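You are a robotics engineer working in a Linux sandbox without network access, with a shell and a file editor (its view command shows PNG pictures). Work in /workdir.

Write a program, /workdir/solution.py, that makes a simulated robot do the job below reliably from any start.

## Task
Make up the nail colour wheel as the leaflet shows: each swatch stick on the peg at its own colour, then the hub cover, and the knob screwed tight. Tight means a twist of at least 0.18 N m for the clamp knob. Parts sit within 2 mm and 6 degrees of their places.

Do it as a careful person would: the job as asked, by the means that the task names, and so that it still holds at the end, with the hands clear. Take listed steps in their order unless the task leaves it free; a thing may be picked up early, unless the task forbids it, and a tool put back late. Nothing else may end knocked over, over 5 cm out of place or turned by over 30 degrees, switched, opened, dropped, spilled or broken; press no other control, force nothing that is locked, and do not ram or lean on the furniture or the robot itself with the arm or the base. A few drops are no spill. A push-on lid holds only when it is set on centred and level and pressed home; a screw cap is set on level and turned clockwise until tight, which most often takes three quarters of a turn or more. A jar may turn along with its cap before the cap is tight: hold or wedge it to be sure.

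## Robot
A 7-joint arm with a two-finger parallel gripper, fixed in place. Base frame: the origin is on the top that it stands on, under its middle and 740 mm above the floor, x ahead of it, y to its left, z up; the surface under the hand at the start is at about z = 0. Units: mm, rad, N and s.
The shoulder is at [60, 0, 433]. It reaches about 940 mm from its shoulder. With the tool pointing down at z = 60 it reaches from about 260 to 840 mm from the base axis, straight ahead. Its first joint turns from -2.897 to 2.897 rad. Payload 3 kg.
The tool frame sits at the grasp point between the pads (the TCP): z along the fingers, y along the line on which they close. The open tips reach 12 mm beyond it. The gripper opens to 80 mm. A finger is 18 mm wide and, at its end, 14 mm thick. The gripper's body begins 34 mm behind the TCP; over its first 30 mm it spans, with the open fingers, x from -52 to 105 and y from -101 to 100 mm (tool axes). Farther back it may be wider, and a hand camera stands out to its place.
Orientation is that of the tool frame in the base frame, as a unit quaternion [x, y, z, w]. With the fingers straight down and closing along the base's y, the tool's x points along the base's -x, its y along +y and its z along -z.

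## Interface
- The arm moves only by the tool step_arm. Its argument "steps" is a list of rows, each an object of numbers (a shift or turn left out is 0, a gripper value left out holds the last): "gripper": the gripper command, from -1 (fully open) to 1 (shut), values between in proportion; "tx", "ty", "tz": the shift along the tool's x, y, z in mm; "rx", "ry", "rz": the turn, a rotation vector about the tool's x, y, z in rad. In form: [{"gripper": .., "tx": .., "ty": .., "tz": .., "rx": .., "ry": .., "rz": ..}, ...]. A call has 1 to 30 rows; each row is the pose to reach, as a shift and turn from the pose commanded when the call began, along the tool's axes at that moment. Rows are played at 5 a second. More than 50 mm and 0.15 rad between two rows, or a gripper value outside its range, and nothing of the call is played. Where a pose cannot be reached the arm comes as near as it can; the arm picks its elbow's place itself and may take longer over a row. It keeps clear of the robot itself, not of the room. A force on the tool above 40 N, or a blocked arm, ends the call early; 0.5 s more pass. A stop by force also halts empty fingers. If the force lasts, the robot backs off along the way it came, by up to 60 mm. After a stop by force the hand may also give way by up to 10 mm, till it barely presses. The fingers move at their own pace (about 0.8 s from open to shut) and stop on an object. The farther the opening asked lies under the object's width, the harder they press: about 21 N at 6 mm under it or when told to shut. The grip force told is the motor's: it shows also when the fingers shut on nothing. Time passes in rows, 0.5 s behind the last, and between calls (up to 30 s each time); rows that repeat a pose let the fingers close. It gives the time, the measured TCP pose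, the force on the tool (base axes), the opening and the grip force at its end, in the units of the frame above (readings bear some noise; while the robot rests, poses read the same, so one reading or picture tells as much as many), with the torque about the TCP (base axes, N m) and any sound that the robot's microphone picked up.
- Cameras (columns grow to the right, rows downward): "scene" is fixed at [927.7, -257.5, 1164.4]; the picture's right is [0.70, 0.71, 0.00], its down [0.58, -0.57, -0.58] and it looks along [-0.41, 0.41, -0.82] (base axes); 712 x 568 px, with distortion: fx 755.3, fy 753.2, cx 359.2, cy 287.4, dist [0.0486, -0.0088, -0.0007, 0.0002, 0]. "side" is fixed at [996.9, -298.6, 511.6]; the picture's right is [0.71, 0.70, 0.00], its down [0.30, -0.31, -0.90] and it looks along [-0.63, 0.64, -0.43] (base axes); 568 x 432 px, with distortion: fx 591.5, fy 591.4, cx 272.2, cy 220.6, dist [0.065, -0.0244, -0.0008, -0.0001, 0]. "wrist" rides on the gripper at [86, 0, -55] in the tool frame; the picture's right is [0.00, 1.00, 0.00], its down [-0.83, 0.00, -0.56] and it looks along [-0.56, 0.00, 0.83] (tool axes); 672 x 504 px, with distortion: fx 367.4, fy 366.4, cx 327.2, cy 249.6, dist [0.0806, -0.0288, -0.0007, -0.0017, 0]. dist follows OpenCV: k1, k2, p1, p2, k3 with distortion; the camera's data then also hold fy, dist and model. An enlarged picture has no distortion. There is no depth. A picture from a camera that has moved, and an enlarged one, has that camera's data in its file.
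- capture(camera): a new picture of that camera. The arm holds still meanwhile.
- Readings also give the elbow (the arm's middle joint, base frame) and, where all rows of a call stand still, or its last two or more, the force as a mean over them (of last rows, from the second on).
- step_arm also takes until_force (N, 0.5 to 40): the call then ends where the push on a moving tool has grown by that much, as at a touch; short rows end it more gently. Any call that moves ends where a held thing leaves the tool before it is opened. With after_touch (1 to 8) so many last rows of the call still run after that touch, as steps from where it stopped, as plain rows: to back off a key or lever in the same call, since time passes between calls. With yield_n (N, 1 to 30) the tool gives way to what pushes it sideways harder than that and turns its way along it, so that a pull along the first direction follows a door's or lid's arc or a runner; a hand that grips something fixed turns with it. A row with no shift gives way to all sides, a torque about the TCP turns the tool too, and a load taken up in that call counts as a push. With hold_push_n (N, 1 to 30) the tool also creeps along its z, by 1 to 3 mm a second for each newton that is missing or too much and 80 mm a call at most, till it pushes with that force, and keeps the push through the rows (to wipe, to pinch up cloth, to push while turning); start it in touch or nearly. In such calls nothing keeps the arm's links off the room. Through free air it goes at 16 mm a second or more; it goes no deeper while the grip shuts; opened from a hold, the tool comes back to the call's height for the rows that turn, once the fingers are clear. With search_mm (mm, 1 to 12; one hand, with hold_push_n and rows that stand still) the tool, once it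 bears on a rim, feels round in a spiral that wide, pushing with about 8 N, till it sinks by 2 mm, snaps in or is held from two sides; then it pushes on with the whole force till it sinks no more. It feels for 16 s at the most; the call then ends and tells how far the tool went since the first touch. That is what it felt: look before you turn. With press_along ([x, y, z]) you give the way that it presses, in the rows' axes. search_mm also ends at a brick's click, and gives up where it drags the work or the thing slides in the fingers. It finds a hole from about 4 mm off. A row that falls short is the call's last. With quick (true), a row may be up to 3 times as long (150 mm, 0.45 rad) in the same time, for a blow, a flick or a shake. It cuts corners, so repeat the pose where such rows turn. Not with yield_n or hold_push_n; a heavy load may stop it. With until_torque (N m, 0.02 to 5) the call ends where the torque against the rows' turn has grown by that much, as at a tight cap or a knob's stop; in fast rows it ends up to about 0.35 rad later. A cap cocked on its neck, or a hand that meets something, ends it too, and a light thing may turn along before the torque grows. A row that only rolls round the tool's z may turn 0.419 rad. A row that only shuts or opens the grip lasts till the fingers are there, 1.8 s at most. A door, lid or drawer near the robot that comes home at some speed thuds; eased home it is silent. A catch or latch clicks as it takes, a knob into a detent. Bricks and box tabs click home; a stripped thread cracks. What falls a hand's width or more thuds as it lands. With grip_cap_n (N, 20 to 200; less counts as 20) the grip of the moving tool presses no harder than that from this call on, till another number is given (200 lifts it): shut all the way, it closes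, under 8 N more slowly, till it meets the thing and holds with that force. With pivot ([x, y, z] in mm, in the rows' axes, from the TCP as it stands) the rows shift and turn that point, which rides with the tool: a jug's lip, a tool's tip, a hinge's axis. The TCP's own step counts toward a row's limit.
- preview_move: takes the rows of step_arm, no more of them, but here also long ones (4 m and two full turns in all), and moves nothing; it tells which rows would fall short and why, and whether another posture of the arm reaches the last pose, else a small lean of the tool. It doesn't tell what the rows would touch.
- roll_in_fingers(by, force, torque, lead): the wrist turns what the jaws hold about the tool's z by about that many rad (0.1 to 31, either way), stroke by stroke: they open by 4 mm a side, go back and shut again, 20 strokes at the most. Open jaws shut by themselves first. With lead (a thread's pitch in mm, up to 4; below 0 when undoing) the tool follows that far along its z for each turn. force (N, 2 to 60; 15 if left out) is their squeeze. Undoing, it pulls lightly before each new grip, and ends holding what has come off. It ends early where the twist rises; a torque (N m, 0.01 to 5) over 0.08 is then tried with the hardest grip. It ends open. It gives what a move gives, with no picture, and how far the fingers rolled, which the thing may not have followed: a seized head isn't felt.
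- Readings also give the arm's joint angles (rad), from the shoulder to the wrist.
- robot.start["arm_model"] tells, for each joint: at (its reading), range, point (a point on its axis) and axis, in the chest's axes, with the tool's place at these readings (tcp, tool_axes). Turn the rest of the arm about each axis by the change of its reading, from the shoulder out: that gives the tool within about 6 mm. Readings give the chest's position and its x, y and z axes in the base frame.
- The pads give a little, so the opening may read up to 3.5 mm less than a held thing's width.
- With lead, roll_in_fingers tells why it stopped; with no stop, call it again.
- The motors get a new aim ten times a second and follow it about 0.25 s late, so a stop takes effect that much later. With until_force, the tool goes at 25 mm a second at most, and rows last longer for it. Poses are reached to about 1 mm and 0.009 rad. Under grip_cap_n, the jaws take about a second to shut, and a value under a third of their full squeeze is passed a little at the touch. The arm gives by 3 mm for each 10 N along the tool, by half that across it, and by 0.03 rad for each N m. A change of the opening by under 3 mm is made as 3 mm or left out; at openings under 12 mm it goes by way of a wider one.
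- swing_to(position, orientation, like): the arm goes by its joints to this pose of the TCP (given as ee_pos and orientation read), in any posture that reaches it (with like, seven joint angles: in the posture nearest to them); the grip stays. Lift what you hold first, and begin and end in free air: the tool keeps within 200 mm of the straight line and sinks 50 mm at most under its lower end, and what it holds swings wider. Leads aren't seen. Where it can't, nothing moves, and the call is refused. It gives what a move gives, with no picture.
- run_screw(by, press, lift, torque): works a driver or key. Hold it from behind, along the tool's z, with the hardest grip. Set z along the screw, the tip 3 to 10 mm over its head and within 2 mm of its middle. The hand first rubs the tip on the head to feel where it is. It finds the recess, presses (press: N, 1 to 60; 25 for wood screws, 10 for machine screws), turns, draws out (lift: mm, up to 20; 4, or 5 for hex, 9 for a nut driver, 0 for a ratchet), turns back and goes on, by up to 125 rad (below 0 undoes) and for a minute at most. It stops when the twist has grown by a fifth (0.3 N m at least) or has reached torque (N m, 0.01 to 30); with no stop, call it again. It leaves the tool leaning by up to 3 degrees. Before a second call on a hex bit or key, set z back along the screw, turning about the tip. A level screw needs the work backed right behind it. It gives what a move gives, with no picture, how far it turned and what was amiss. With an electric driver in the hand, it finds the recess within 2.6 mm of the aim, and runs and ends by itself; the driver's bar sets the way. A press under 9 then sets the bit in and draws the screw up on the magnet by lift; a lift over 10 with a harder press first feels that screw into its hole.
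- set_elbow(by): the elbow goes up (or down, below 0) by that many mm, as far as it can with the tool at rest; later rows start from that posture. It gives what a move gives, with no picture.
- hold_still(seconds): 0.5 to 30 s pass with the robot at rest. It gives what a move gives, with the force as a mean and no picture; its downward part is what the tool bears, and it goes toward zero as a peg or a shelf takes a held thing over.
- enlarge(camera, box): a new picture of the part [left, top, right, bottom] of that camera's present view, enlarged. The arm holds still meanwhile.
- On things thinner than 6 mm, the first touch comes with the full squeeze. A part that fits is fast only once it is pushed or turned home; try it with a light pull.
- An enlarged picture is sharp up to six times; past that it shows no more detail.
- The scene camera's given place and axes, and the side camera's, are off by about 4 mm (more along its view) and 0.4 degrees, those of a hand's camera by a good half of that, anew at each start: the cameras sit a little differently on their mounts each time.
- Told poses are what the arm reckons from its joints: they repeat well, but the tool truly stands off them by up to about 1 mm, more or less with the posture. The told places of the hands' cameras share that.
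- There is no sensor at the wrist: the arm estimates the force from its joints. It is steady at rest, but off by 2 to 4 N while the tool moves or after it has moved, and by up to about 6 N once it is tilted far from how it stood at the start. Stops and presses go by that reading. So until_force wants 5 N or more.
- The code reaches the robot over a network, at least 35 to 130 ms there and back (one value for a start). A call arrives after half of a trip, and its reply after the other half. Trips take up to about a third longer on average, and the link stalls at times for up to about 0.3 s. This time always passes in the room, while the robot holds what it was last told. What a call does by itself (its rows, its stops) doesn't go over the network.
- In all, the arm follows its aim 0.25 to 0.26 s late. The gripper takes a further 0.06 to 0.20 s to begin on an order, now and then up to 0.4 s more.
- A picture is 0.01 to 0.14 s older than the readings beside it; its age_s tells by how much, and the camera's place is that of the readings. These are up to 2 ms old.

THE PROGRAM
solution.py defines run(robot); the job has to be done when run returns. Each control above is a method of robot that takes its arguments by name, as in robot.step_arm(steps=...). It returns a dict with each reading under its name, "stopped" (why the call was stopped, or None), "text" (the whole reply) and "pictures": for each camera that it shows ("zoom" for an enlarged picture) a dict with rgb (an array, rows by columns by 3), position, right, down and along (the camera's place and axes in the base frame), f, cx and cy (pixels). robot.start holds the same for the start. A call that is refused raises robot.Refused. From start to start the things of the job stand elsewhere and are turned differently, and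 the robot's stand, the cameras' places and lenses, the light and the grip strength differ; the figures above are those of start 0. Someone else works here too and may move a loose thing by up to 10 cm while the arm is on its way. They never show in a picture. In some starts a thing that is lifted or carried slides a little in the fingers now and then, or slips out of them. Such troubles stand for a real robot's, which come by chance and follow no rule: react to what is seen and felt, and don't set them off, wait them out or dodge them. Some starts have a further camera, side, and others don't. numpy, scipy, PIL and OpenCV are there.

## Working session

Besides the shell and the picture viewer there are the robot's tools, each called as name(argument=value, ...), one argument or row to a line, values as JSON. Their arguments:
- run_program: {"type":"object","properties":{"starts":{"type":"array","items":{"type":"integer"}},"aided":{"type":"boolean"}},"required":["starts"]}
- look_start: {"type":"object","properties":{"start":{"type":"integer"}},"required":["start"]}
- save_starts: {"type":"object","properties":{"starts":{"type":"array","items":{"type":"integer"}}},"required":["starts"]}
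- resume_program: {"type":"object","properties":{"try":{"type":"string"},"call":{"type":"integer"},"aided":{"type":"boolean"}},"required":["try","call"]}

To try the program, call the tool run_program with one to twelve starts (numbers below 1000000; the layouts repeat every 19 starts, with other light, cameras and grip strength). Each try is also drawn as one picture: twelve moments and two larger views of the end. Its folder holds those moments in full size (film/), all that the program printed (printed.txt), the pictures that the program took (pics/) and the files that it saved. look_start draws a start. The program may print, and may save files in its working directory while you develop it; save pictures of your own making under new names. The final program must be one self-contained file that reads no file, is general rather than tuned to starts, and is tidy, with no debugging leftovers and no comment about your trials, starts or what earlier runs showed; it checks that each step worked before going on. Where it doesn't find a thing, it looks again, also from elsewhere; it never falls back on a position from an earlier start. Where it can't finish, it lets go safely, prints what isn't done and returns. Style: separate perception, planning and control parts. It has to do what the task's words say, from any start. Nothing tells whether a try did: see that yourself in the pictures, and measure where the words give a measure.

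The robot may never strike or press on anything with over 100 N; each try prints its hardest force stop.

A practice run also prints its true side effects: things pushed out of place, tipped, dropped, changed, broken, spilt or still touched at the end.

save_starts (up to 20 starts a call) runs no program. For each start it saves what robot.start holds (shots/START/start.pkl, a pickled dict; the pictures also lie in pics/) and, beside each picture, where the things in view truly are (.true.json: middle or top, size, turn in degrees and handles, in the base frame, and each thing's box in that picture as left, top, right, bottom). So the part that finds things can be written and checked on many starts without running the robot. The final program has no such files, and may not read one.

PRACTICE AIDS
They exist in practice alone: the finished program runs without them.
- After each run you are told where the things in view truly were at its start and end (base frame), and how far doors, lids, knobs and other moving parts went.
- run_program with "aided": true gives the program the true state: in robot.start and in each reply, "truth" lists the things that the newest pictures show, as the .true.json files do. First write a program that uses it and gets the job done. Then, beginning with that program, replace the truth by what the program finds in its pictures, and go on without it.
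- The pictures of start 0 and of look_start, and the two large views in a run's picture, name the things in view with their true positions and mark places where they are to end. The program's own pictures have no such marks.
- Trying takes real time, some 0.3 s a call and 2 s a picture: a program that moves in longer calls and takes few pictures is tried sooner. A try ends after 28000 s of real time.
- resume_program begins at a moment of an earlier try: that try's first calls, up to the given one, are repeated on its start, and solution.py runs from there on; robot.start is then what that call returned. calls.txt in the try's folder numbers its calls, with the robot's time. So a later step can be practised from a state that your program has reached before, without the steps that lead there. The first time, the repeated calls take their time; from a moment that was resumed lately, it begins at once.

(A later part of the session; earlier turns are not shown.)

```bash
cd /workdir && sed -n 1,330p src/p1_see.py
```

```text
# ======================================================================================
# Perception
# ======================================================================================

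class View:
    """A picture with its camera. `mount` corrects the camera's told pose."""

    def __init__(self, picture, mount=np.eye(4)):
        self.image = np.asarray(picture["rgb"], np.float32)
        axes = np.column_stack([picture["right"], picture["down"], picture["along"]])
        self.told = frame(picture["position"], Rotation.from_matrix(axes).as_rotvec())
        self.pose = self.told @ mount
        self.focal = np.array([picture["f"], picture.get("fy", picture["f"])], float)
        self.centre = np.array([picture["cx"], picture["cy"]], float)
        self.distortion = np.array(picture.get("dist", np.zeros(5)), float)
        self.clear = np.zeros(self.image.shape[:2], np.uint8)
        self.clear[3:-3, 3:-3] = 1

    @property
    def eye(self):
        return self.pose[:3, 3]

    def project(self, points):
        local = (np.asarray(points, float) - self.eye) @ self.pose[:3, :3]
        depth = np.maximum(local[..., 2], 1.0)
        x, y = local[..., 0] / depth, local[..., 1] / depth
        k1, k2, p1, p2, k3 = self.distortion
        r2 = np.minimum(x * x + y * y, 2.5)
        gain = 1 + r2 * (k1 + r2 * (k2 + r2 * k3))
        bent = np.stack([x * gain + 2 * p1 * x * y + p2 * (r2 + 2 * x * x),
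                         y * gain + 2 * p2 * x * y + p1 * (r2 + 2 * y * y)], -1)
        return np.clip(bent * self.focal + self.centre, -2e4, 2e4)

    def pixels_per_mm(self, points):
        return self.focal[0] / np.maximum((points - self.eye) @ self.pose[:3, 2], 1.0)

    def sample(self, pixels, layer=None):
        """The values of the picture, or of a layer of its size, at these pixels."""
        layer = self.image if layer is None else layer
        grid = np.atleast_2d(pixels[..., 0]), np.atleast_2d(pixels[..., 1])
        values = cv2.remap(layer, *(g.astype(np.float32) for g in grid), cv2.INTER_LINEAR)
        return values.reshape(pixels.shape[:-1] + layer.shape[2:])

    def shows(self, points):
        return (self.sample(self.project(points), self.clear) > 0) & ~behind_plate(self.eye, points)

    def colour(self, points):
        """The median colour of those of the points that are in sight, or None."""
        seen = self.shows(points)
        return np.median(self.sample(self.project(points))[seen], axis=0) if seen.sum() > 2 else None

    def without(self, bodies, margin=1.0):
        """This view with what lies behind some convex solids masked out."""
        view = copy(self)
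        view.clear = self.clear.copy()
        for points in bodies:
            outline = cv2.convexHull(np.round(self.project(points)).astype(np.int32))
            width = min(margin * self.pixels_per_mm(points.mean(0)), 20.0)
            cv2.fillConvexPoly(view.clear, outline, 0)
            cv2.polylines(view.clear, [outline], True, 0, int(2 * width) + 1)
        return view

    def from_above(self, middle, half, height, step):
        """The square round `middle` on a level plane: its points, colours and mask of sight."""
        line = np.arange(-half, half + step / 2, step)
        x, y = np.meshgrid(middle[0] + line, middle[1] + line)
        points = np.stack([x, y, np.full_like(x, height)], -1)
        pixels = self.project(points)
        blur = 0.4 * step * self.pixels_per_mm(points.mean((0, 1)))
        smooth = cv2.GaussianBlur(self.image, (0, 0), float(np.clip(blur, 0.3, 4.0)))
        return points, self.sample(pixels, smooth), self.sample(pixels, self.clear)


@dataclass
class Edges:
    """Points on a thing's edges, in its own frame. `outward` points across the edge;
    `sign` is 1 where the inner side is the brighter one, -1 the darker one, 0 either."""
    point: np.ndarray
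    tangent: np.ndarray
    outward: np.ndarray
    sign: np.ndarray
    feature: np.ndarray

    @staticmethod
    def of(feature, point, tangent, outward, sign, keep=True):
        point = np.asarray(point, float)
        count = len(point)
        edges = Edges(point, np.broadcast_to(tangent, point.shape), np.broadcast_to(outward, point.shape),
                      np.full(count, sign), np.full(count, feature, "U12"))
        return edges[np.broadcast_to(keep, count)]

    @staticmethod
    def join(pieces):
        return Edges(*map(np.concatenate, zip(*(vars(piece).values() for piece in pieces))))

    def __getitem__(self, keep):
        return Edges(*(column[keep] for column in vars(self).values()))


def circle_edges(feature, eye, radius, z, sign, count, facing=(-1.0, 1.0)):
    """A level circle, or the part whose outer side faces the eye within the given cosines."""
    outward = unit((np.arange(count) + 0.5) * 2 * np.pi / count)
    point = radius * outward + [0, 0, z]
    sight = eye - point
    cosine = np.sum(sight * outward, 1) / np.linalg.norm(sight, axis=1)
    return Edges.of(feature, point, np.cross([0, 0, 1], outward), outward, sign,
                    (cosine >= facing[0]) & (cosine <= facing[1]))


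def sight_radius(eye, points, z):
    """How far from the axis the lines of sight to some points pass at a height."""
    passing = points + (eye - points) * (z - points[:, 2:]) / (eye[2] - points[:, 2:])
    return np.hypot(passing[:, 0], passing[:, 1])


def wheel_edges(eye):
    pieces = [circle_edges("hub", eye, HUB_RADIUS - BEVEL / 2, SEAT_Z - BEVEL, 1, 120, (-1, -0.03)),
              circle_edges("rim", eye, RIM_INNER, SEAT_Z - BEVEL, -1, 120, (0.05, 1)),
              circle_edges("rim", eye, RIM_OUTER - BEVEL / 2, SEAT_Z - BEVEL, 0, 120, (-1, -0.3))]
    for index, side in product(range(len(COLOURS)), (-1, 1)):
        along = unit((index + 0.5) * SECTOR + side * DIVIDER_HALF_ANGLE)
        point = np.arange(43.0, 71.0, 3.0)[:, None] * along + [0, 0, FLOOR_Z]
        radius = sight_radius(eye, point, SEAT_Z)
        pieces.append(Edges.of("divider", point, along, side * np.cross([0, 0, 1], along), 1,
                               (radius > HUB_RADIUS + 2) & (radius < RIM_INNER - 2)))
    return Edges.join(pieces)


def nail_edges(eye):
    """The outline of the nail's front, which is half of an ellipsoid."""
    pole = (eye - NAIL_MIDDLE) / NAIL_AXES
    size = np.linalg.norm(pole)
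    first = np.cross([1.0, 0.0, 0.0], pole)
    first /= np.linalg.norm(first)
    second = np.cross(pole / size, first)
    angle = np.linspace(0, 2 * np.pi, 40, endpoint=False)[:, None]
    ring = pole / size ** 2 + np.sqrt(1 - size ** -2) * (np.cos(angle) * first + np.sin(angle) * second)
    tangent = (np.cos(angle) * second - np.sin(angle) * first) * NAIL_AXES
    outward = ring / NAIL_AXES
    return Edges.of("nail", NAIL_MIDDLE + ring * NAIL_AXES, tangent / np.linalg.norm(tangent, axis=1)[:, None],
                    outward / np.linalg.norm(outward, axis=1)[:, None], 0, ring[:, 0] > -0.2)


def stick_edges(eye):
    across = np.linspace(-3.0, 3.0, 5)
    end_z = BEVEL - BAR_THICKNESS if eye[0] < BAR_END else 0.0
    pieces = [circle_edges("hole", eye, HOLE_RADIUS, 0.0, -1, 14), nail_edges(eye),
              Edges.of("end", [(BAR_END, y, end_z) for y in across], (0, 1, 0), (-1, 0, 0), 1),
              Edges.of("root", [(NAIL_ROOT, y, 0.0) for y in across], (0, 1, 0), (1, 0, 0), 0)]
    for side in (-1, 1):
        z = BEVEL - BAR_THICKNESS if side * eye[1] > BAR_HALF_WIDTH else 0.0
        points = [(x, side * BAR_HALF_WIDTH, z) for x in np.arange(-3.0, 46.0, 3.0)]
        pieces.append(Edges.of("side", points, (1, 0, 0), (0, side, 0), 1))
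    return Edges.join(pieces)


def unsigned(outline):
    """The outline of a thing that may be brighter or darker than what is behind it."""
    return lambda eye: replace(edges := outline(eye), sign=0 * edges.sign)


def only(outline, *features):
    return lambda eye: (edges := outline(eye))[np.isin(edges.feature, features)]


def cover_edges(eye):
    disc_z = -BOSS_HEIGHT - BEVEL
    return Edges.join([circle_edges("disc", eye, COVER_RADIUS - BEVEL, disc_z, 0, 60, (-1, -0.03)),
                       circle_edges("disc", eye, COVER_RADIUS - BEVEL, disc_z, 1, 60, (0.1, 1)),
                       circle_edges("boss", eye, BOSS_RADIUS - BEVEL, -BEVEL, 1, 36, (0.1, 1)),
                       circle_edges("bore", eye, BORE_RADIUS, 0.0, -1, 20)])


def knob_edges(eye):
    skirt = circle_edges("skirt", eye, KNOB_RADIUS, -KNOB_GRIP_HEIGHT, 0, 48, (0.15, 1))
    collar = circle_edges("skirt", eye, COLLAR_RADIUS, -KNOB_HEIGHT, 0, 28, (0.15, 1))
    return Edges.join([circle_edges("top", eye, KNOB_RADIUS, 0.0, -1, 48, (-1, 0.0)),
                       skirt[sight_radius(eye, skirt.point, -KNOB_HEIGHT) > COLLAR_RADIUS],
                       collar[sight_radius(eye, collar.point, -KNOB_GRIP_HEIGHT) > KNOB_RADIUS]])


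@dataclass
class Matches:
    """Where a view shows the edges of a thing."""
    view: View
    edges: Edges
    pixel: np.ndarray
    normal: np.ndarray
    scale: np.ndarray
    strength: np.ndarray

    @property
    def found(self):
        return self.strength > 0.018

    def errors(self, pose):
        """How far, in mm, the thing's edges at this pose lie from the ones seen. The nail's
        outline counts for less, since its sheen blurs it."""
        offset = self.view.project(apply(pose, self.edges.point)) - self.pixel
        return np.sum(offset * self.normal, 1) / self.scale * np.where(self.edges.feature == "nail", 0.6, 1.0)


def edges_in_view(view, outline, pose):
    """A thing's edges that are in sight, with their pixels and outward normals in the picture."""
    edges = outline(apply(inverse(pose), view.eye))
    edges = edges[view.shows(apply(pose, edges.point))] if len(edges.point) else edges
    pixel = view.project(apply(pose, edges.point))
    along = view.project(apply(pose, edges.point + 0.2 * edges.tangent)) - pixel
    across = view.project(apply(pose, edges.point + 0.2 * edges.outward)) - pixel
    normal = along[:, ::-1] * [-1, 1] / (np.linalg.norm(along, axis=1)[:, None] + 1e-9)
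    return edges, pixel, normal * np.where(np.sum(normal * across, 1) < 0, -1, 1)[:, None]


def edge_strength(slope, sign):
    """The strength of an edge from the outward slopes of the three colours."""
    rise = slope @ np.array([0.25, 0.3, 0.45], np.float32)
    return np.linalg.norm(slope, axis=-1) * (sign * rise <= 0)


def match_edges(view, outline, pose, reach):
    """Looks for each edge up to `reach` mm to either side of where the pose puts it."""
    edges, pixel, normal = edges_in_view(view, outline, pose)
    scale = view.pixels_per_mm(apply(pose, edges.point))
    if len(pixel) == 0:
        return Matches(view, edges, pixel, normal, scale, np.zeros(0))
    span = max(reach * float(np.median(scale)), 2.0)
    steps = np.arange(-np.ceil(span) - 2, np.ceil(span) + 2.1, 0.5)
    line = pixel[:, None] + steps[:, None] * normal[:, None]
    along = normal[:, None, ::-1] * [-1, 1]
    profile = np.mean([view.sample(line + shift * along) for shift in (-1.5, -0.5, 0.5, 1.5)], axis=0)
    slope = 2 * gaussian_filter1d(profile, 1.6, axis=1, order=1) / (profile.mean(1, keepdims=True) + 25)
    strength = edge_strength(slope, edges.sign[:, None])
    before, at, after = strength[:, :-2], strength[:, 1:-1], strength[:, 2:]
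    peak = (at >= before) & (at > after) & (np.abs(steps[1:-1]) <= span)
    rating = peak * at * np.exp(-(steps[1:-1] / span) ** 2)
    best = np.arange(len(pixel)), rating.argmax(1)
    curve = np.minimum(before[best] - 2 * at[best] + after[best], -1e-6)
    offset = steps[1:-1][best[1]] + np.clip(0.25 * (before[best] - after[best]) / curve, -0.25, 0.25)
    return Matches(view, edges, pixel + offset[:, None] * normal, normal, scale, peak[best] * at[best])


@dataclass
class Fit:
    """A fitted pose. Of its edges, the share `in_sight` could be looked for; of those, the pictures
    bear out the share `quality` in all, and `support` by feature. `evidence` grows with the number
    and the contrast of the edges borne out."""
    pose: np.ndarray
    quality: float = 0.0
    in_sight: float = 0.0
    evidence: float = 0.0
    support: dict = field(default_factory=dict)

    @property
    def rating(self):
        return self.quality * min(1.0, self.in_sight / 0.8)

    def bears_out(self, **least):
        return all(self.support.get(feature, 0.0) >= share for feature, share in least.items())


def judge(views, outline, pose):
    """How well some views bear a pose out. The cover's glossy bevels put its edges a little off."""
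    features, strength, total = [], [], 0
    for view in views:
        matches = match_edges(view, outline, pose, 1.2)
        leeway = np.where(np.isin(matches.edges.feature, ("disc", "boss")), 0.75, 0.45)
        good = matches.found & (np.abs(matches.errors(pose)) < np.maximum(leeway, 0.9 / matches.scale))
        features.append(matches.edges.feature)
        strength.append(good * matches.strength)
        total += len(outline(apply(inverse(pose), view.eye)).point)
    features, strength = np.concatenate(features), np.concatenate(strength)
    if len(features) < 8:
        return Fit(pose)
    names, counts = np.unique(features, return_counts=True)
    shares = [float(np.mean(strength[features == name] > 0)) for name in names]
    clarity = [np.mean((strength / (strength + 0.08))[features == name]) for name in names]
    return Fit(pose, float(np.average(shares, weights=counts ** 0.5)), len(features) / total,
               float(clarity @ counts ** 0.5), dict(zip(map(str, names), shares)))


def fit_pose(views, outline, guess, spread, reaches=(2.5, 1.5, 0.8)):
    """Refines a pose. `spread` tells how far it may be off along and about the thing's axes."""
    spread = np.array(spread, float)
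    free = np.flatnonzero(spread)

    def moved(values):
        change = np.zeros(6)
        change[free] = values * spread[free]
        return guess @ frame(change[:3], change[3:])

    def errors(values):
        pose = moved(values)
        return np.concatenate([matches.errors(pose) for matches in matched])

    values = np.zeros(len(free))
    for reach in reaches:
        matched = [match_edges(view, outline, moved(values), reach) for view in views]
        found = np.concatenate([matches.found for matches in matched])
        if found.sum() < 8:
            return Fit(guess)
        noise = np.maximum(0.2 * reach, 0.3 / np.concatenate([matches.scale for matches in matched]))
        for _ in range(5):
            error = errors(values)
            slopes = np.column_stack([errors(values + 1e-3 * step) - error for step in np.eye(len(free))]) / 1e-3
            weight = found / (noise ** 2 + error ** 2) / 3
            values = values - np.linalg.solve(slopes.T @ (weight[:, None] * slopes) + np.eye(len(free)),
                                              slopes.T @ (weight * error) + values)
    return judge(views, outline, moved(values))


def best_nearby(view, outline, guess, changes, blur):
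    """Of the poses `guess @ change`, the one whose edges meet the most edges in the picture."""
    edges, _, normal = edges_in_view(view, outline, guess)
    if len(normal) < 8:
        return guess
    sigma = max(blur * view.pixels_per_mm(guess[:3, 3]), 1.0)
    smooth = cv2.GaussianBlur(np.log(view.image + 25), (0, 0), sigma)
    poses = guess @ np.array(changes)
    pixels = view.project(edges.point @ poses[:, :3, :3].transpose(0, 2, 1) + poses[:, None, :3, 3])
    slope = view.sample(pixels + sigma * normal, smooth) - view.sample(pixels - sigma * normal, smooth)
    strength = edge_strength(slope, edges.sign) * (view.sample(pixels, view.clear) > 0)
    weight = np.array([np.sum(edges.feature == name) for name in edges.feature]) ** -0.5
    return poses[np.argmax((strength / (strength + 0.25)) @ weight)]


def edge_maps(view, middle, half, height, step, directions):
    """On a level plane: its points, and how clear an edge is for each outward direction and sign."""
    points, colours, clear = view.from_above(middle, half, height, step)
    inside = cv2.erode(clear, np.ones((5, 5), np.uint8))
    colours = np.log(colours + 25)
```

```bash
cd /workdir && sed -n 330,640p src/p1_see.py
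```

```text
    colours = np.log(colours + 25)
    slope_x, slope_y = (cv2.Sobel(colours, cv2.CV_32F, *order) / 8 for order in ((1, 0), (0, 1)))
    total = np.sqrt(np.sum(slope_x ** 2 + slope_y ** 2, -1)) + 1e-6
    maps = {}
    for index in range(directions):
        x, y, _ = unit(index * 2 * np.pi / directions).astype(np.float32)
        aligned = (edge_strength(x * slope_x + y * slope_y, 1) / total) ** 6 * total / (total + 0.04)
        maps[index, 1] = cv2.dilate(aligned * inside, np.ones((3, 3), np.uint8))
    for index in range(directions):
        maps[index, -1] = maps[(index + directions // 2) % directions, 1]
        maps[index, 0] = np.maximum(maps[index, 1], maps[index, -1])
    return points, maps


def search_outline(view, shape, height, middle, half, count, step=1.25, directions=24):
    """Level poses, best first, at which a view shows a shape within a square of a level plane."""
    pad, tile = int(90 / step), int(shape.tile / step)
    points, maps = edge_maps(view, middle, half + pad * step, height, step, directions)
    best, best_yaw = np.zeros(points.shape[:2], np.float32), np.zeros(points.shape[:2])
    last = len(points) - pad
    for top, left, yaw in product(range(pad, last, tile), range(pad, last, tile), shape.yaws):
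        bottom, right = min(top + tile, last), min(left + tile, last)
        centre = points[(top + bottom) // 2, (left + right) // 2]
        pose = level(centre, yaw) @ frame(-np.array(shape.middle))
        edges = shape.outline(apply(inverse(pose), view.eye))
        rays = apply(pose, edges.point) - view.eye
        on_plane = view.eye + rays * (height - view.eye[2]) / rays[:, 2:]
        shifts = np.clip(np.round((on_plane - centre)[:, :2] / step), -pad, pad).astype(int)
        angles = np.arctan2(edges.outward[:, 1], edges.outward[:, 0]) + yaw
        indices = np.round(angles * directions / (2 * np.pi)).astype(int) % directions
        score = sum(maps[index, sign][top + y:bottom + y, left + x:right + x]
                    for (x, y), index, sign in zip(shifts, indices, edges.sign)) / len(shifts)
        best_yaw[top:bottom, left:right][score > best[top:bottom, left:right]] = yaw
        best[top:bottom, left:right] = np.maximum(best[top:bottom, left:right], score)
    return [level(points[spot], best_yaw[spot]) @ frame(-np.array(shape.middle))
            for spot in peaks(best, 0.3, int(11 / step), count)]


def peaks(score, least, spacing, count):
    """The places (row, column) of a map's highest separate peaks."""
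    score, places = score.copy(), []
    while len(places) < count and score.max() > least:
        row, column = np.unravel_index(score.argmax(), score.shape)
        places.append((row, column))
        cv2.circle(score, (int(column), int(row)), spacing, 0.0, -1)
    return places


def tint(colours):
    """Brightness and two colour contrasts, on a scale on which the light only adds a constant."""
    red, green, blue = np.moveaxis(np.log(np.asarray(colours, np.float32) + 0.12), -1, 0)
    return np.stack([0.25 * (red + green + blue), red - green, 0.5 * (red + green) - blue], -1)


def spot_wheel(view, middle=(300.0, 0.0), half=850.0, step=3.0):
    """The likeliest places of the ring of colours in a view, as (likeness, pose)."""
    points, colours, clear = view.from_above(middle, half, FLOOR_Z + 3, step)
    tints = tint(colours / max(np.percentile(view.image, 90), 1.0))
    line = np.arange(-round(RIM_INNER / step), round(RIM_INNER / step) + 1) * step
    x, y = np.meshgrid(line, line)
    ring = ((np.hypot(x, y) > HUB_RADIUS + 3) & (np.hypot(x, y) < RIM_INNER - 3)).astype(np.float32)
    mean_of = ring / ring.sum()
    variance = np.sum(cv2.filter2D(tints ** 2, -1, mean_of) - cv2.filter2D(tints, -1, mean_of) ** 2, -1)
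    seen = cv2.filter2D(clear.astype(np.float32), -1, mean_of) > 0.6
    best, best_yaw = np.zeros(seen.shape, np.float32), np.zeros(seen.shape)
    for yaw in np.arange(0, 2 * np.pi, SECTOR / 3):
        sector = np.round((yaw - np.arctan2(y, x)) / SECTOR).astype(int) % len(COLOURS)
        pattern = tint(list(COLOURS.values()))[sector]
        pattern = pattern - np.sum(pattern * mean_of[..., None], (0, 1))
        pattern /= np.sqrt(np.sum(pattern ** 2 * mean_of[..., None]))
        score = sum(cv2.filter2D(tints[..., k], -1, pattern[..., k] * mean_of) for k in range(3))
        score *= seen / np.sqrt(np.maximum(variance, 0) + 0.03)
        best_yaw[score > best] = yaw
        best = np.maximum(best, score)
    return [(float(best[spot]), level(points[spot] * [1, 1, 0], best_yaw[spot]))
            for spot in peaks(best, 0.55, int(60 / step), 3)]


def nearby(shift, turn=0.0, steps=4):
    """Level changes of pose on a grid of shifts and turns up to the given sizes."""
    shifts = np.linspace(-shift, shift, 2 * steps + 1)
    turns = np.linspace(-turn, turn, 5) if turn else [0.0]
    return [level((x, y, 0.0), yaw) for x, y, yaw in product(shifts, shifts, turns)]


def past_parts(view, wheel, seated):
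    """The view without the wheel's post and the parts that are on the wheel."""
    return view.without([post_solid(wheel), *(solid for name in seated for solid in solids(name, seat(wheel, name)))])


def fit_empty_wheel(view, guess):
    """The wheel's fit in a view that shows all of it, from a rough guess."""
    spots = spot_wheel(view, guess[:2, 3], 150.0, 2.0)
    if not spots:
        return Fit(guess)
    guess = best_nearby(past_parts(view, spots[0][1], []), wheel_edges, spots[0][1], nearby(5.0, 0.1), 1.0)
    return fit_pose([past_parts(view, guess, [])], wheel_edges, guess,
                    (4, 4, 3, 0.008, 0.008, 0.05), (3.0, 2.0, 1.2, 0.8))


def calibrate(sights):
    """The hand camera's mount, the wheel's pose and the misfit in mm, from pairs of the camera's
    told pose and the wheel's pose seen from it. The wheel stands level on the table."""
    start = level(sights[-1][1][:3, 3] * [1, 1, 0], heading(sights[-1][1]))
    spread = np.array([3, 3, 3, 0.005, 0.005, 0.005, 50, 50, 0.1])
    noise = np.array([0.25, 0.25, 0.25, 0.002, 0.002, 0.001])

    def poses(values):
        change = values * spread
        return frame(change[:3], change[3:6]), start @ level((*change[6:8], 0.0), change[8])

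    def misfits(values):
        mount, wheel = poses(values)
        return np.array([difference(wheel, told @ mount @ inverse(told) @ seen) for told, seen in sights])

    best = least_squares(lambda values: np.r_[values, np.ravel(misfits(values) / noise)], np.zeros(9)).x
    return *poses(best), max(np.abs(misfits(best)[:, :3]).max(), np.abs(best[:6]).max() / 5)


@dataclass(frozen=True)
class Shape:
    """What is needed to find one kind of part. `play` and `rolls` tell how it may lie between the pads."""
    outline: callable
    thickness: float
    supports: tuple = (BOARD_TOP, 0.0)
    yaws: tuple = (0.0,)
    middle: tuple = (0.0, 0.0, 0.0)
    tile: float = 40.0
    least: float = 0.74
    play: tuple = (1.5, 0.5, 1.0, 0.01, 0.02, 0.0)
    rolls: tuple = ()


FINGERS_SHADOW = corners((20.0, -BAR_HALF_WIDTH, 0.0), (44.0, BAR_HALF_WIDTH, 0.0))
STICK = Shape(stick_edges, BAR_THICKNESS, supports=(RAIL_TOP, BOARD_TOP, 0.0), yaws=tuple(np.arange(72) * np.pi / 36),
              middle=(38.0, 0.0, 0.0), tile=300.0, play=(1.5, 0.5, 1.0, 0.1, 0.03, 0.01))
COVER = Shape(cover_edges, COVER_HEIGHT, least=0.7)
KNOB = Shape(knob_edges, KNOB_HEIGHT, least=0.8, rolls=tuple(np.outer((-1, 1), np.linspace(0.09, 0.36, 10)).flat))
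SHAPES = {**dict.fromkeys(COLOURS, STICK), "cover": COVER, "knob": KNOB}


def find_parts(view, shape, middle, half, count):
    """Fits of the parts of one shape that a view shows within a square, best first."""
    spread = (3.0, 3.0, 1.0, 0.0, 0.0, 0.08 if len(shape.yaws) > 1 else 0.0)
    fits = [fit_pose([view], shape.outline, guess, spread, (2.5, 1.5)) for support in shape.supports
            for guess in search_outline(view, shape, support + shape.thickness, middle, half, count)]
    found = {}
    for fit in sorted(fits, key=lambda fit: -fit.rating):
        place = apply(fit.pose, shape.middle)
        pixel = view.project(place)
        if fit.rating >= shape.least and all(apart(pixel, other) > 12 * view.pixels_per_mm(place) for other in found):
            found[tuple(pixel)] = fit
    return list(found.values())


def colour_mismatch(view, pose):
    """How unlike each of the colours a stick's nail is, allowing for shade and gloss."""
    nail = view.colour(apply(pose, [(x, y, 2.0) for x in np.arange(55.0, 70.0, 2.0) for y in (-3.5, -1.2, 1.2, 3.5)]))
    bar = view.colour(apply(pose, [(x, y, 0.0) for x in np.arange(36.0, 49.0, 2.0) for y in (-2.0, 0.0, 2.0)]))
    if nail is None or bar is None:
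        return {}
    paint = (np.array(list(COLOURS.values())) * [1.0, 1.04, 1.12]) ** 2.2
    mismatch = [np.linalg.norm((np.exp(shade) * (paint + gloss)) ** (1 / 2.2) - nail / (bar + 1), axis=1)
                + 0.06 * shade ** 2
                for shade, gloss in product(np.linspace(-1.8, 1.2, 21), (0.01, 0.025, 0.05, 0.08, 0.12))]
    return dict(zip(COLOURS, np.min(mismatch, axis=0)))


def may_be(view, pose, name):
    """Whether a stick's nail may have this colour."""
    mismatch = colour_mismatch(view, pose)
    return bool(mismatch) and mismatch[name] < min(mismatch.values()) + 0.1


def sight_parts(view, shapes, middle, half):
    """What a view shows within a square, as (doubt, name, pose) for each name that a part may have."""
    sightings = []
    for shape in shapes:
        for fit in find_parts(view, shape, middle, half, 14 if shape is STICK else 3):
            names = (colour_mismatch(view, fit.pose) if shape is STICK
                     else {name: 0.0 for name in SHAPES if SHAPES[name] is shape})
            sightings += [(mismatch + 0.5 * (1 - fit.rating), name, fit.pose) for name, mismatch in names.items()]
    return sightings


def same_part(a, b):
    """Whether two sightings are of one part, though they may differ about its height."""
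    return apart(a[:3, 3], b[:3, 3]) < 32 and abs(apply(inverse(a), b[:3, 3])[1]) < 14


def in_a_seat(pose, wheel, seated):
    return any(close(at_height(pose, 0.0), at_height(seat(wheel, name), 0.0), 10.0, 0.15) for name in seated)


def name_parts(sightings, last_known):
    """Gives each name to one part at most, the clearest cases first."""
    def doubt(sighting):
        value, name, pose = sighting
        return value - 0.12 * (name in last_known and same_part(last_known[name], pose))

    named = {}
    for sighting in sorted(sightings, key=doubt):
        _, name, pose = sighting
        if doubt(sighting) < 0.3 and name not in named and not any(same_part(pose, other) for other in named.values()):
            named[name] = pose
    return named


def colours_agree(view, wheel):
    """Whether the colours in sight fit this turn of the wheel better than any other."""
    white, seen = max(np.percentile(view.image, 90), 1.0), {}
    for index in range(len(COLOURS)):
        colour = view.colour(apply(wheel, [radius * unit(side - index * SECTOR) + [0, 0, FLOOR_Z] for radius, side
                                           in product(np.arange(50.0, 68.0, 3.0), (-0.18, -0.15, 0.15, 0.18))]))
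        if colour is not None:
            seen[index] = tint(colour / white)
    if len(seen) < 3:
        return False
    paints = tint(list(COLOURS.values()))
    unlike = [np.var(np.array(list(seen.values())) - np.roll(paints, turn, axis=0)[list(seen)], axis=0).sum()
              for turn in range(len(COLOURS))]
    return np.argmin(unlike) == 0


def track_wheel(view, guess, seated):
    """The wheel's pose near a guess, or None."""
    for shift in (0.0, 5.0, 14.0):
        pose = best_nearby(past_parts(view, guess, seated), wheel_edges, guess,
                           nearby(shift, shift / 150, 6 if shift else 0), shift / 7)
        fit = fit_pose([past_parts(view, pose, seated)], wheel_edges, pose,
                       (2.0, 2.0, 0.5, 0.002, 0.002, 0.02), (2.0, 1.2, 0.7))
        if fit.bears_out(divider=0.6, rim=0.45) and colours_agree(past_parts(view, fit.pose, seated), fit.pose):
            return level(fit.pose[:3, 3], heading(fit.pose))
    return None


def find_wheel(view, guess, seated):
    """The wheel's pose, or None, where it may have been turned and shifted a good way from a guess."""
    rims = search_outline(view, Shape(only(wheel_edges, "hub", "rim"), 0.0, middle=(0.0, 0.0, SEAT_Z)),
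                          SEAT_Z, guess[:2, 3], 130.0, 2)
    for turn, place in product(sorted(np.arange(-26, 26) * np.pi / 26, key=abs), [*rims, guess]):
        wheel = track_wheel(view, level(place[:3, 3], heading(guess) + turn), seated)
        if wheel is not None:
            return wheel
    return None


def identify(view, name, last_known):
    """The pose of a part in a close view of where it was last seen, or None."""
    shape = SHAPES[name]
    named = name_parts(sight_parts(view, [shape], apply(last_known[name], shape.middle), 60.0), last_known)
    if name not in named:
        return None
    return fit_pose([view], shape.outline, named[name], (1.0, 1.0, 0.5, 0.0, 0.0, 0.02), (1.2, 0.7)).pose


def identify_askew(views, name, near, wheel, seated):
    """The fit of a part that may lie tilted and at any height, from views that differ, or None."""
    shape = replace(SHAPES[name], outline=unsigned(SHAPES[name].outline))
    spread = (3.0, 3.0, 8.0, 0.1, 0.2, 0.08 if name in COLOURS else 0.0)
    fits = []
    for view, support in product(views, np.arange(0.0, 45.0, 7.0)):
        for guess in search_outline(view, shape, support + shape.thickness, near, 70.0, 8):
            fit = fit_pose([view], shape.outline, guess, spread, (3.0, 2.0, 1.2))
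            if fit.quality > 0.6 and (name not in COLOURS or (
                    may_be(view, fit.pose, name) and not in_a_seat(fit.pose, wheel, seated))):
                fits.append(fit_pose(views, shape.outline, fit.pose, spread, (4.0, 2.5, 1.5, 0.8)))
    return max((fit for fit in fits if fit.rating > 0.7), key=lambda fit: fit.evidence, default=None)


def fit_held(view, name, hand, held):
    """The fit of a part in the fingers, where it may have slid down or tipped, most likely by little."""
    def merit(fit):
        change = difference(hand @ held, fit.pose)
        return fit.evidence * (1 - 0.02 * abs(change[2]) - 0.4 * abs(change[3]) - abs(change[4]))

    shape, outline = SHAPES[name], unsigned(SHAPES[name].outline)
    if name in COLOURS:
        view = view.without([apply(hand @ held, FINGERS_SHADOW)], 0.3)
    slides = [frame((0, 0, z)) for z in np.arange(-9.0, 4.0, 0.5)]
    tips = [(lean, 0.0) for lean in np.linspace(-0.4, 0.4, 25)] + [(0.0, roll) for roll in shape.rolls]
    guesses = [best_nearby(view, outline, hand @ tipped(held, *tip), slides, 0.5) for tip in tips]
    stayed, *slipped = (fit_pose([view], outline, guess, shape.play, (1.5, 1.0, 0.6))
                        for guess in [hand @ held, *guesses])
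    best = max(slipped, key=merit)
    return stayed if merit(stayed) > 0.95 * merit(best) else best


def fit_seated(views, name, wheel):
    """How well some views bear out that a part is in its seat."""
    outline = unsigned(only(stick_edges, "nail", "root", "side") if name in COLOURS else SHAPES[name].outline)
    return fit_pose(views, outline, seat(wheel, name), (0.4, 0.4, 0.3, 0.0, 0.0, 0.01), (1.2, 0.7))


def knob_gap(view, wheel):
    """How far above its seat the knob stands on the post, or None if it is not seen there.
    Only its top counts, since the cover mirrors its foot."""
    outline, place = unsigned(only(knob_edges, "top")), seat(wheel, "knob")
    fit = max((fit_pose([view], outline, raised(place, z), (0.2, 0.2, 1.5, 0.0, 0.0, 0.0), (1.5, 0.8))
               for z in np.arange(-1.0, 15.0, 1.5)), key=lambda fit: fit.evidence)
    return fit.pose[2, 3] - place[2, 3] if fit.quality > 0.6 else None


def sits_right(view, name, wheel):
    if name == "knob":
        gap = knob_gap(view, wheel)
        return gap is not None and gap < THREAD_TRAVEL + 1.5
    return fit_seated([view.without([post_solid(wheel)])], name, wheel).quality > 0.7
```

```bash
cd /workdir && cat src/p2_plan.py src/p3_control.py
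```

```text
# ======================================================================================
# Planning
# ======================================================================================

SURVEY_HEIGHT, LOWEST_SWING, CARRY_HEIGHT, LOWEST_CROSSING = 285.0, 200.0, 100.0, 70.0
APPROACH, SMALL_TURN = 60.0, 0.4
NEAREST_WRIST, EASY_WRIST, FARTHEST_WRIST = 219.0, 248.0, 712.0
GRIP_ALONG, GRIP_ABOVE, MOST_LEAN, SLANTS = 29.0, 4.0, 0.46, np.radians(np.arange(-40, 41, 5))
LONG_STROKE, SHORT_STROKE, KNOB_SQUEEZE, KNOB_PUSH = 4.2, 1.2, 26.0, 8.0

# How far along a stick the pads may be from their plain place, for the fingers to fit between hub and rim.
LEAST_SHIFT, MOST_SHIFT = -6.0, 2.7

# Manners of grasping, the surest first, as the open fingers' play round the part, their clearance over what is
# below, and how far down the part they have to reach. A stick that lies flat is taken with the tips touching.
MANNERS = ((10.0, 1.1, 6.0), (5.0, 1.1, 6.0), (8.0, -1.0, 4.0))


class Relief:
    """How high some convex solids stand over the table, on a grid of one millimetre."""

    HALF = 1100

    def __init__(self, bodies):
        self.heights = np.zeros((2 * self.HALF, 2 * self.HALF), np.float32)
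        for body in sorted(bodies, key=lambda body: body[:, 2].max()):
            cv2.fillConvexPoly(self.heights, cv2.convexHull(self.cells(body)), float(body[:, 2].max()))

    def cells(self, points):
        return np.clip(np.round(points[:, :2]).astype(np.int32) + self.HALF, 0, 2 * self.HALF - 1)

    def clearance(self, points):
        columns, rows = self.cells(points).T
        return float(np.min(points[:, 2] - self.heights[rows, columns]))


def azimuth(position):
    return float(np.arctan2(position[1] - SHOULDER[1], position[0] - SHOULDER[0]))


def hand_yaw(pose):
    """The heading in which the hand's camera looks."""
    return heading(pose @ frame(turn=(0, np.pi, 0)))


def twist(pose, near=-WRIST_MIDDLE):
    """The hand's yaw against the arm's plane: about what the last joint turns back from zero."""
    return near + wrap(hand_yaw(pose) - azimuth(pose[:3, 3]) - near)


def interpolate(start, twisted, goals, stride):
    """Rows along straight lines from a pose with this twist. A large turn goes the way that keeps the last
    joint in its range."""
    poses = []
    for goal in goals:
        turn = wrap(hand_yaw(goal) - hand_yaw(start))
        twisted += turn - wrap(azimuth(goal[:3, 3]) - azimuth(start[:3, 3]))
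        if abs(turn) > SMALL_TURN:
            turn, twisted = turn + twist(goal) - twisted, twist(goal)
        shift = goal[:3, 3] - start[:3, 3]
        rest = difference(start, level((0, 0, 0), -turn) @ goal)[3:]
        count = int(max(np.linalg.norm(shift) / stride, (abs(turn) + np.linalg.norm(rest)) / 0.135)) + 1
        for share in np.arange(1, count + 1) / count:
            pose = level((0, 0, 0), share * turn) @ start @ frame(turn=share * rest)
            pose[:3, 3] = start[:3, 3] + share * shift
            poses.append(pose)
        start = goal
    return poses


def looking_at(target, yaw, distance, lean=0.0):
    """The tool pose from which the camera has the target in the middle of its picture."""
    turned = hand_pose((0, 0, 0), yaw, lean)
    return frame(target - apply(turned, CAMERA_PLACE + distance * CAMERA_AXIS)) @ turned


def wrist_offset(pose):
    """Where the wrist is from the shoulder with the tool at this pose: across the tool and along it."""
    offset = apply(pose, (0, 0, -WRIST_BEHIND)) - SHOULDER
    return np.linalg.norm(offset @ pose[:3, :2]) - WRIST_ASIDE, offset @ pose[:3, 2]


def wrist_distance(pose):
    return float(np.hypot(*wrist_offset(pose)))


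def wrist_bend(pose):
    """How far the hand is bent back against the forearm, with the elbow up."""
    distance = wrist_distance(pose)
    inner = np.arccos(np.clip((FOREARM ** 2 + distance ** 2 - UPPER_ARM ** 2) / (2 * FOREARM * distance), -1.0, 1.0))
    return float(inner + FOREARM_CRANK - np.arctan2(*wrist_offset(pose)))


def within_reach(pose, least=EASY_WRIST):
    """The pose, shifted along its radius so that the wrist has room."""
    outward = unit(azimuth(pose[:3, 3]))
    shifted = (frame(side * shift * outward) @ pose for shift in np.arange(0.0, 600.0, 4.0) for side in (1, -1))
    return next((other for other in shifted if least <= wrist_distance(other) <= FARTHEST_WRIST), pose)


def aloft(pose, height=CARRY_HEIGHT):
    """The nearest pose in which the hand is above all things on the table."""
    return within_reach(at_height(pose, max(pose[2, 3], height)), NEAREST_WRIST)


def turning_place(wheel):
    """Where, over the wheel or next to it, the hand has room to turn at any height."""
    return within_reach(hand_pose((*wheel[:2, 3], SHOULDER[2] - WRIST_BEHIND), 0.0), EASY_WRIST - 6.0)[:2, 3]


def moved_over(place, pose, twisted):
    """The upright hand over a place, as high as a pose with this twist, and with its yaw as far as the
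    last joint's range allows."""
    twisted += azimuth(pose[:3, 3]) - azimuth(place)
    return hand_pose((*place, pose[2, 3]), azimuth(place) + np.clip(twisted, LEAST_TWIST, MOST_TWIST))


def leaning_out(pose, angle):
    """The tool pose, tipped so that the fingers point away from the shoulder."""
    return frame(pose[:3, 3], -angle * unit(azimuth(pose[:3, 3]) + np.pi / 2)) @ frame(-pose[:3, 3]) @ pose


def lookouts(position):
    """High poses from which the hand's camera sees the table all round."""
    yaws = np.clip(azimuth(position) + 0.7 * np.array([0, 1, 2, 1, 0, -1, -2, -3]), -1.6, 2.0)
    return [hand_pose(SHOULDER * [1, 1, 0] + 420.0 * unit(yaw) + [0, 0, 380.0], yaw, -0.3) for yaw in yaws]


def sweep(position, count):
    """Evenly spread yaws, in an order that the last joint can follow at this position."""
    return azimuth(position) - WRIST_MIDDLE + (np.arange(count) - (count - 1) / 2) * 2 * np.pi / count


def backed(pose, by):
    """The tool pose drawn back along the fingers."""
    return pose @ frame((0, 0, -by))


def grip_width(name):
    return 2 * {"cover": BOSS_RADIUS, "knob": KNOB_RADIUS}.get(name, BAR_HALF_WIDTH)


def plain_grasp(name, part):
    """The tool pose that holds a part square: a stick by its bar, the camera towards the hole."""
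    return part @ hand_pose({"cover": (0, 0, -0.3), "knob": (0, 0, -2.5)}.get(name, (GRIP_ALONG, 0, GRIP_ABOVE)), 0.0)


def opening_for(name, part, grasp, play):
    """The opening with which the fingers go down round a part."""
    along, across, _ = np.abs(part[:3, :3].T @ grasp[:3, 1]) if name in COLOURS else (0.0, 1.0, 0.0)
    return (grip_width(name) + play + 2 * FINGER_HALF_WIDTH * along) / across


def clearance(name, part, grasp, opening, relief):
    """How far the hand stays above the things round a part, and above the cover's disc or the knob's foot."""
    points = apply(grasp, np.vstack([closing_room(grip_width(name), opening), HAND_SURFACE]))
    foot = {"cover": BOSS_HEIGHT, "knob": KNOB_HEIGHT}.get(name, np.inf)
    return min(relief.clearance(points), apply(inverse(part), points)[:, 2].min() + foot)


def bite(part, grasp):
    """How far below a part's top the shut fingers reach."""
    return -apply(inverse(part) @ grasp, [(side * FINGER_HALF_WIDTH, 0, TIP) for side in (-1, 1)])[:, 2].min()


def in_sight(name, part, hand):
    """Whether the arm's plate leaves enough of a part to be seen from this tool pose."""
    marks = [(0.0, 0.0, 0.0), (70.0, 0.0, 0.0)] if name in COLOURS else cylinder(BOSS_RADIUS, -BOSS_HEIGHT, 0.0)
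    return not behind_plate(apply(hand, CAMERA_PLACE), apply(part, marks)).any()


def has_room(pose):
    """Whether the hand stays above the rails and clear of the arm's plate."""
    points = apply(pose, HAND_SURFACE)
    return points[:, 2].min() > RAIL_TOP + 2.0 and np.linalg.norm(off_plate(points), axis=1).min() > 3.5


def suits_seat(name, wheel, lean):
    """Whether the arm can bring a part to its seat with the hand at this lean."""
    goal = placing(name, wheel, square_hold(name, lean))
    return (has_room(goal) and wrist_bend(goal) < MOST_BEND
            and wrist_distance(raised(goal, 20.0)) > NEAREST_WRIST and wrist_distance(goal) < FARTHEST_WRIST)


def needs_new_grasp(name, wheel, lean):
    """Whether a part held at this lean has to be laid down and taken at another."""
    return abs(lean) > MOST_LEAN or (not suits_seat(name, wheel, lean) and any(
        suits_seat(name, wheel, other) for other in SLANTS[np.abs(SLANTS) < MOST_LEAN]))


def variations(name, part, wheel):
    """Changes of the plain grasp as (skew, roll, lean, shift along a stick), the most harmless first.
    A stick rights itself against a skew as the fingers close. The rest stays, and may call for a second grasp."""
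    if name in COLOURS:
        skews = {skew: 9 * abs(skew) + 10 * skew ** 2 for skew in SLANTS}
        shifts = {shift: 0.001 * abs(shift) + 18 * (not LEAST_SHIFT < shift < MOST_SHIFT)
                  for shift in np.arange(-24.0, 13.0, 4.0)}
    else:
        skews = {azimuth(part[:3, 3]) - heading(part) + twisted: 0.2 * abs(twisted)
                 for twisted in np.linspace(LEAST_TWIST + 0.1, MOST_TWIST - 0.1, 21)}
        shifts = {0.0: 0.0}
    rolls = {roll: (14 if name in COLOURS else 30) * abs(roll) for roll in SLANTS
             if abs(roll) < (0.01 if name == "cover" else 0.36)}
    leans = {lean: 22 * abs(lean) + 6 * sum(needs_new_grasp(name, wheel, lean + give) for give in (-0.05, 0, 0.05))
             for lean in SLANTS}
    return sorted(product(skews, rolls, leans, shifts),
                  key=lambda change: skews[change[0]] + rolls[change[1]] + leans[change[2]] + shifts[change[3]])


def way_in(grasp):
    """The poses that lead to a grasp: along the fingers at first, and at last straight down."""
    return backed(grasp, APPROACH), raised(backed(grasp, 25.0), 12.0), raised(grasp, 18.0)


def grasps(name, part, wheel, relief):
    """Tool poses that take a part, each with the opening for it, the plainest first."""
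    plain = plain_grasp(name, part)
    for (play, margin, depth), (skew, roll, lean, shift) in product(MANNERS, variations(name, part, wheel)):
        grasp = plain @ frame((-shift, 0, PAD), (0, 0, -skew)) @ frame(turn=(roll, 0, 0)) \
            @ frame(turn=(0, -lean, 0)) @ frame((0, 0, -PAD))
        opening = opening_for(name, part, grasp, play)
        grasp = raised(grasp, max(0.0, margin - clearance(name, part, grasp, opening, relief)))
        if (bite(part, grasp) > depth + 3.0 * (name not in COLOURS)
                and NEAREST_WRIST + 5.0 < wrist_distance(grasp) < FARTHEST_WRIST
                and all(map(has_room, (grasp, *way_in(grasp))))):
            yield grasp, opening


def viewpoints(name, part, grasp, relief):
    """Tool poses from which the camera sees a part, beginning with the one on the way to a grasp."""
    middle = apply(part, SHAPES[name].middle)
    yaws = sorted(sweep(middle, 12), key=lambda yaw: abs(wrap(yaw - hand_yaw(grasp))))
    around = (within_reach(looking_at(middle, yaw, 170.0), NEAREST_WRIST + 5.0) for yaw in yaws)
    hand = np.vstack([closing_room(0.0, FULL_OPENING), HAND_SURFACE])
    return (pose for pose in chain([backed(grasp, APPROACH)], around)
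            if has_room(pose) and in_sight(name, part, pose) and relief.clearance(apply(pose, hand)) > 20.0)


def second_viewpoints(first):
    sideways = unit(hand_yaw(first) + np.pi / 2)
    return filter(has_room, (frame(side * sideways) @ backed(first, 20.0) for side in (45.0, -45.0, 0.0)))


def lean_of(held):
    """By how much the hand must lower its camera to hold a part level."""
    return float(np.arctan2(-held[0, 2], -held[2, 2]))


def shift_of(name, held):
    """How far along a held stick the pads are from their plain place."""
    return apply(inverse(held), (0, 0, PAD))[0] - GRIP_ALONG if name in COLOURS else 0.0


def square_hold(name, lean):
    """How a part lies in the tool frame when it is held plainly, but for a lean."""
    return tipped(inverse(plain_grasp(name, np.eye(4))), lean)


def held_pose(name, part, hand):
    """How a part lies in the tool frame once the flat pads have closed on it and set it square."""
    x, _, z = apply(inverse(hand) @ plain_grasp(name, part), (0, 0, PAD))
    return frame((x, 0, z - PAD)) @ square_hold(name, lean_of(inverse(hand) @ part))


def setting_down(name, place, held, yaw):
    """The tool pose that brings a held part to a place. A round part goes there with the hand at `yaw`."""
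    if name not in COLOURS:
        place = level(place[:3, 3], yaw - hand_yaw(inverse(held)))
    return place @ inverse(held)


def placing(name, wheel, held):
    """The tool pose that puts a held part into its seat, or the knob on the end of its thread."""
    return setting_down(name, raised(seat(wheel, name), THREAD_TRAVEL * (name == "knob")), held, azimuth(wheel[:3, 3]))


def hovers(name, held):
    """The heights over its seat at which a held part is measured. A lowered camera has to see past the post."""
    return 70.0, 45.0 if name == "cover" else 22.0 + 50.0 * max(lean_of(held), 0.0)


def resting_place(name, homes, loose):
    """Of the places from which such parts were taken, the handiest at which no loose part lies."""
    def drawback(place):
        taken = any(apart(apply(place, SHAPES[name].middle), apply(pose, SHAPES[other].middle)) < 30.0
                    for other, pose in loose.items())
        return taken, abs(apart(place[:3, 3], SHOULDER) - 480.0)

    return min((place for owner, place in homes.items() if SHAPES[owner] is SHAPES[name]), key=drawback)


def lifting(grasp):
    """The way out from a grasp. Next to the arm's plate it leads away from that before it leads up."""
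    clear, away = backed(grasp, 20.0), off_plate(grasp[:3, 3]) * [1, 1, 0]
    distance = max(np.linalg.norm(away), 1.0)
    return clear, frame(45.0 * away / distance) @ clear if distance < 70.0 else backed(grasp, 55.0)


def winding_grasp(wheel, gap):
    """The tool pose round the knob on its post, with the wrist wound back for a stroke."""
    place = seat(wheel, "knob")[:3, 3] + [0, 0, gap]
    return plain_grasp("knob", level(place, azimuth(place) - WRIST_MIDDLE + LONG_STROKE / 2))


# ======================================================================================
# Control
# ======================================================================================

WARILY = {"until_force": 12.0}


class Trouble(Exception):
    """A step did not work."""


class Arm:
    """Moves the tool through poses, and takes pictures with the hand's camera."""

    ROWS_PER_CALL = 20

    def __init__(self, robot):
        self.robot = robot
        self.reading = robot.start
        self.aim = self.pose
        self.mount = np.eye(4)

    @property
    def pose(self):
        return frame(self.reading["ee_pos"], Rotation.from_quat(self.reading["orientation"]).as_rotvec())

    @property
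    def opening(self):
        return self.reading["width"]

    @property
    def torque(self):
        return self.reading["ft_torque"][2]

    @property
    def twist(self):
        forearm_roll, bend, hand_roll = self.reading["joint angles"][4:]
        return twist(self.aim, -hand_roll - forearm_roll * np.cos(bend))

    @property
    def flipped(self):
        """Whether the upper arm or the forearm has rolled over, which costs the hand some of its reach."""
        return np.abs(self.reading["joint angles"])[[2, 4]].max() > np.pi / 2

    @property
    def is_free(self):
        """Whether nothing has stopped the tool, and it is high enough to move across the table."""
        return not self.reading["stopped"] and self.pose[2, 3] > LOWEST_CROSSING

    @property
    def hindrance(self):
        return self.reading["stopped"] or "out of reach"

    def rows(self, poses, opening=None):
        """The rows for these poses. Past half a turn, the rotation vector goes on growing."""
        grip = {} if opening is None else {"gripper": 1 - 2 * float(opening) / FULL_OPENING}
        rows, before = [], np.zeros(3)
        for pose in poses:
            shift, turn = np.split(difference(self.aim, pose), 2)
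            if np.linalg.norm(turn - before) > np.pi:
                turn = turn * (1 - 2 * np.pi / np.linalg.norm(turn))
            rows.append(dict(zip(("tx", "ty", "tz", "rx", "ry", "rz"), np.r_[shift, turn].tolist()), **grip))
            before = turn
        return rows

    def path(self, goals, stride):
        return interpolate(self.aim, self.twist, goals, stride)

    def note(self, reading, aim):
        """Keeps track of the commanded pose, from which rows count. Tells whether the tool is at `aim`."""
        self.reading = reading
        error = difference(aim, self.pose)
        arrived = not reading["stopped"] and close(aim, self.pose, 2.5, 0.03)
        shift_gain = 0.2 if arrived else 1.0
        turn_gain = 0.1 if np.linalg.norm(error[3:]) < 0.012 else 1.0
        self.aim = aim @ frame(shift_gain * error[:3], turn_gain * error[3:])
        return arrived

    def reaches(self, *goals):
        """Whether the arm can go through these poses. Of a long way, the beginning is checked more coarsely."""
        poses = self.path(goals, 60.0)
        poses = poses[:-15:len(poses) // 15 + 1] + poses[-15:]
        try:
            return "every row is in reach" in self.robot.preview_move(steps=self.rows(poses))["text"]
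        except self.robot.Refused:
            return False

    def move(self, *goals, opening=None, stride=40.0, **guards):
        """Goes through the poses in straight lines. Tells whether nothing stopped the tool."""
        poses = self.path(goals, stride)
        for first in range(0, max(len(poses) - 1, 1), self.ROWS_PER_CALL):
            part = poses[first:first + self.ROWS_PER_CALL + 1]
            self.note(self.robot.step_arm(steps=self.rows(part + part[-1:], opening), **guards), part[-1])
            if self.reading["stopped"] or not close(part[-1], self.pose, 15.0, 0.12):
                return False
        return True

    def go(self, *goals, **options):
        """A move that has to arrive."""
        for way in (goals, goals[-1:], goals[-1:]):
            if not self.move(*way, **options):
                break
            if close(goals[-1], self.pose, 2.5, 0.03):
                return
        raise Trouble("the arm did not get there: " + self.hindrance)

    def grip(self, opening, **options):
        """Opens or shuts the fingers. A stop by force halts them, so they are then told again."""
        for _ in range(3):
            self.note(self.robot.step_arm(steps=self.rows([self.aim] * 2, opening), **options), self.aim)
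            if not self.reading["stopped"]:
                return

    def holds(self, width):
        return abs(self.opening + 1.0 - width) < 2.5

    def roll(self, by, rate, pitch=0.0, **guards):
        """Turns the tool clockwise about its axis, `rate` rad a row, following a thread of this pitch."""
        count = int(abs(by) / rate) + 1
        poses = [self.aim @ frame((0, 0, pitch * turn / (2 * np.pi)), (0, 0, turn))
                 for turn in by * np.arange(1, count + 1) / count]
        return self.note(self.robot.step_arm(steps=self.rows(poses + poses[-1:]), **guards), poses[-1])

    def bear_down(self, push):
        self.note(self.robot.step_arm(steps=self.rows([self.aim] * 4), hold_push_n=push), self.aim)

    def feel(self, push, width):
        """Presses straight down and feels round in a spiral until the held part sinks."""
        down = (-self.aim[2, :3]).tolist()
        self.note(self.robot.step_arm(steps=self.rows([self.aim] * 5), hold_push_n=push, search_mm=width,
                                      press_along=down), self.aim)

    def raise_elbow(self):
        self.note(self.robot.set_elbow(by=400.0), self.aim)

    def swing(self, goal):
        """Goes by the joints to a pose, in the arm's usual posture. Tells whether there was a way."""
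        try:
            self.note(self.robot.swing_to(position=goal[:3, 3].tolist(),
                                          orientation=Rotation.from_matrix(goal[:3, :3]).as_quat().tolist(),
                                          like=[azimuth(goal[:3, 3]), 0.0, 0.0, 2.4, 0.0, 0.8, -twist(goal)]), goal)
        except self.robot.Refused:
            return False
        return True

    def unflip(self):
        """Rises, leaning to spare the wrist, and swings into the usual posture. The farther out the swing
        begins, the less the tool strays."""
        high = at_height(self.aim, SHOULDER[2])
        facing = azimuth(high[:3, 3])
        for outward in (0.0, 80.0, 160.0):
            self.move(leaning_out(frame(outward * unit(facing)) @ high, 0.9), **WARILY if outward else {})
            if self.pose[2, 3] > LOWEST_SWING and self.swing(hand_pose(high[:3, 3], facing - WRIST_MIDDLE)):
                return

    def look(self):
        """A picture of the hand's camera, with the fingers masked out."""
        view = View(self.robot.capture(camera="wrist")["pictures"]["wrist"], self.mount)
        return view.without([apply(self.pose, finger) for finger in fingers(self.opening)], 0.3)
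```

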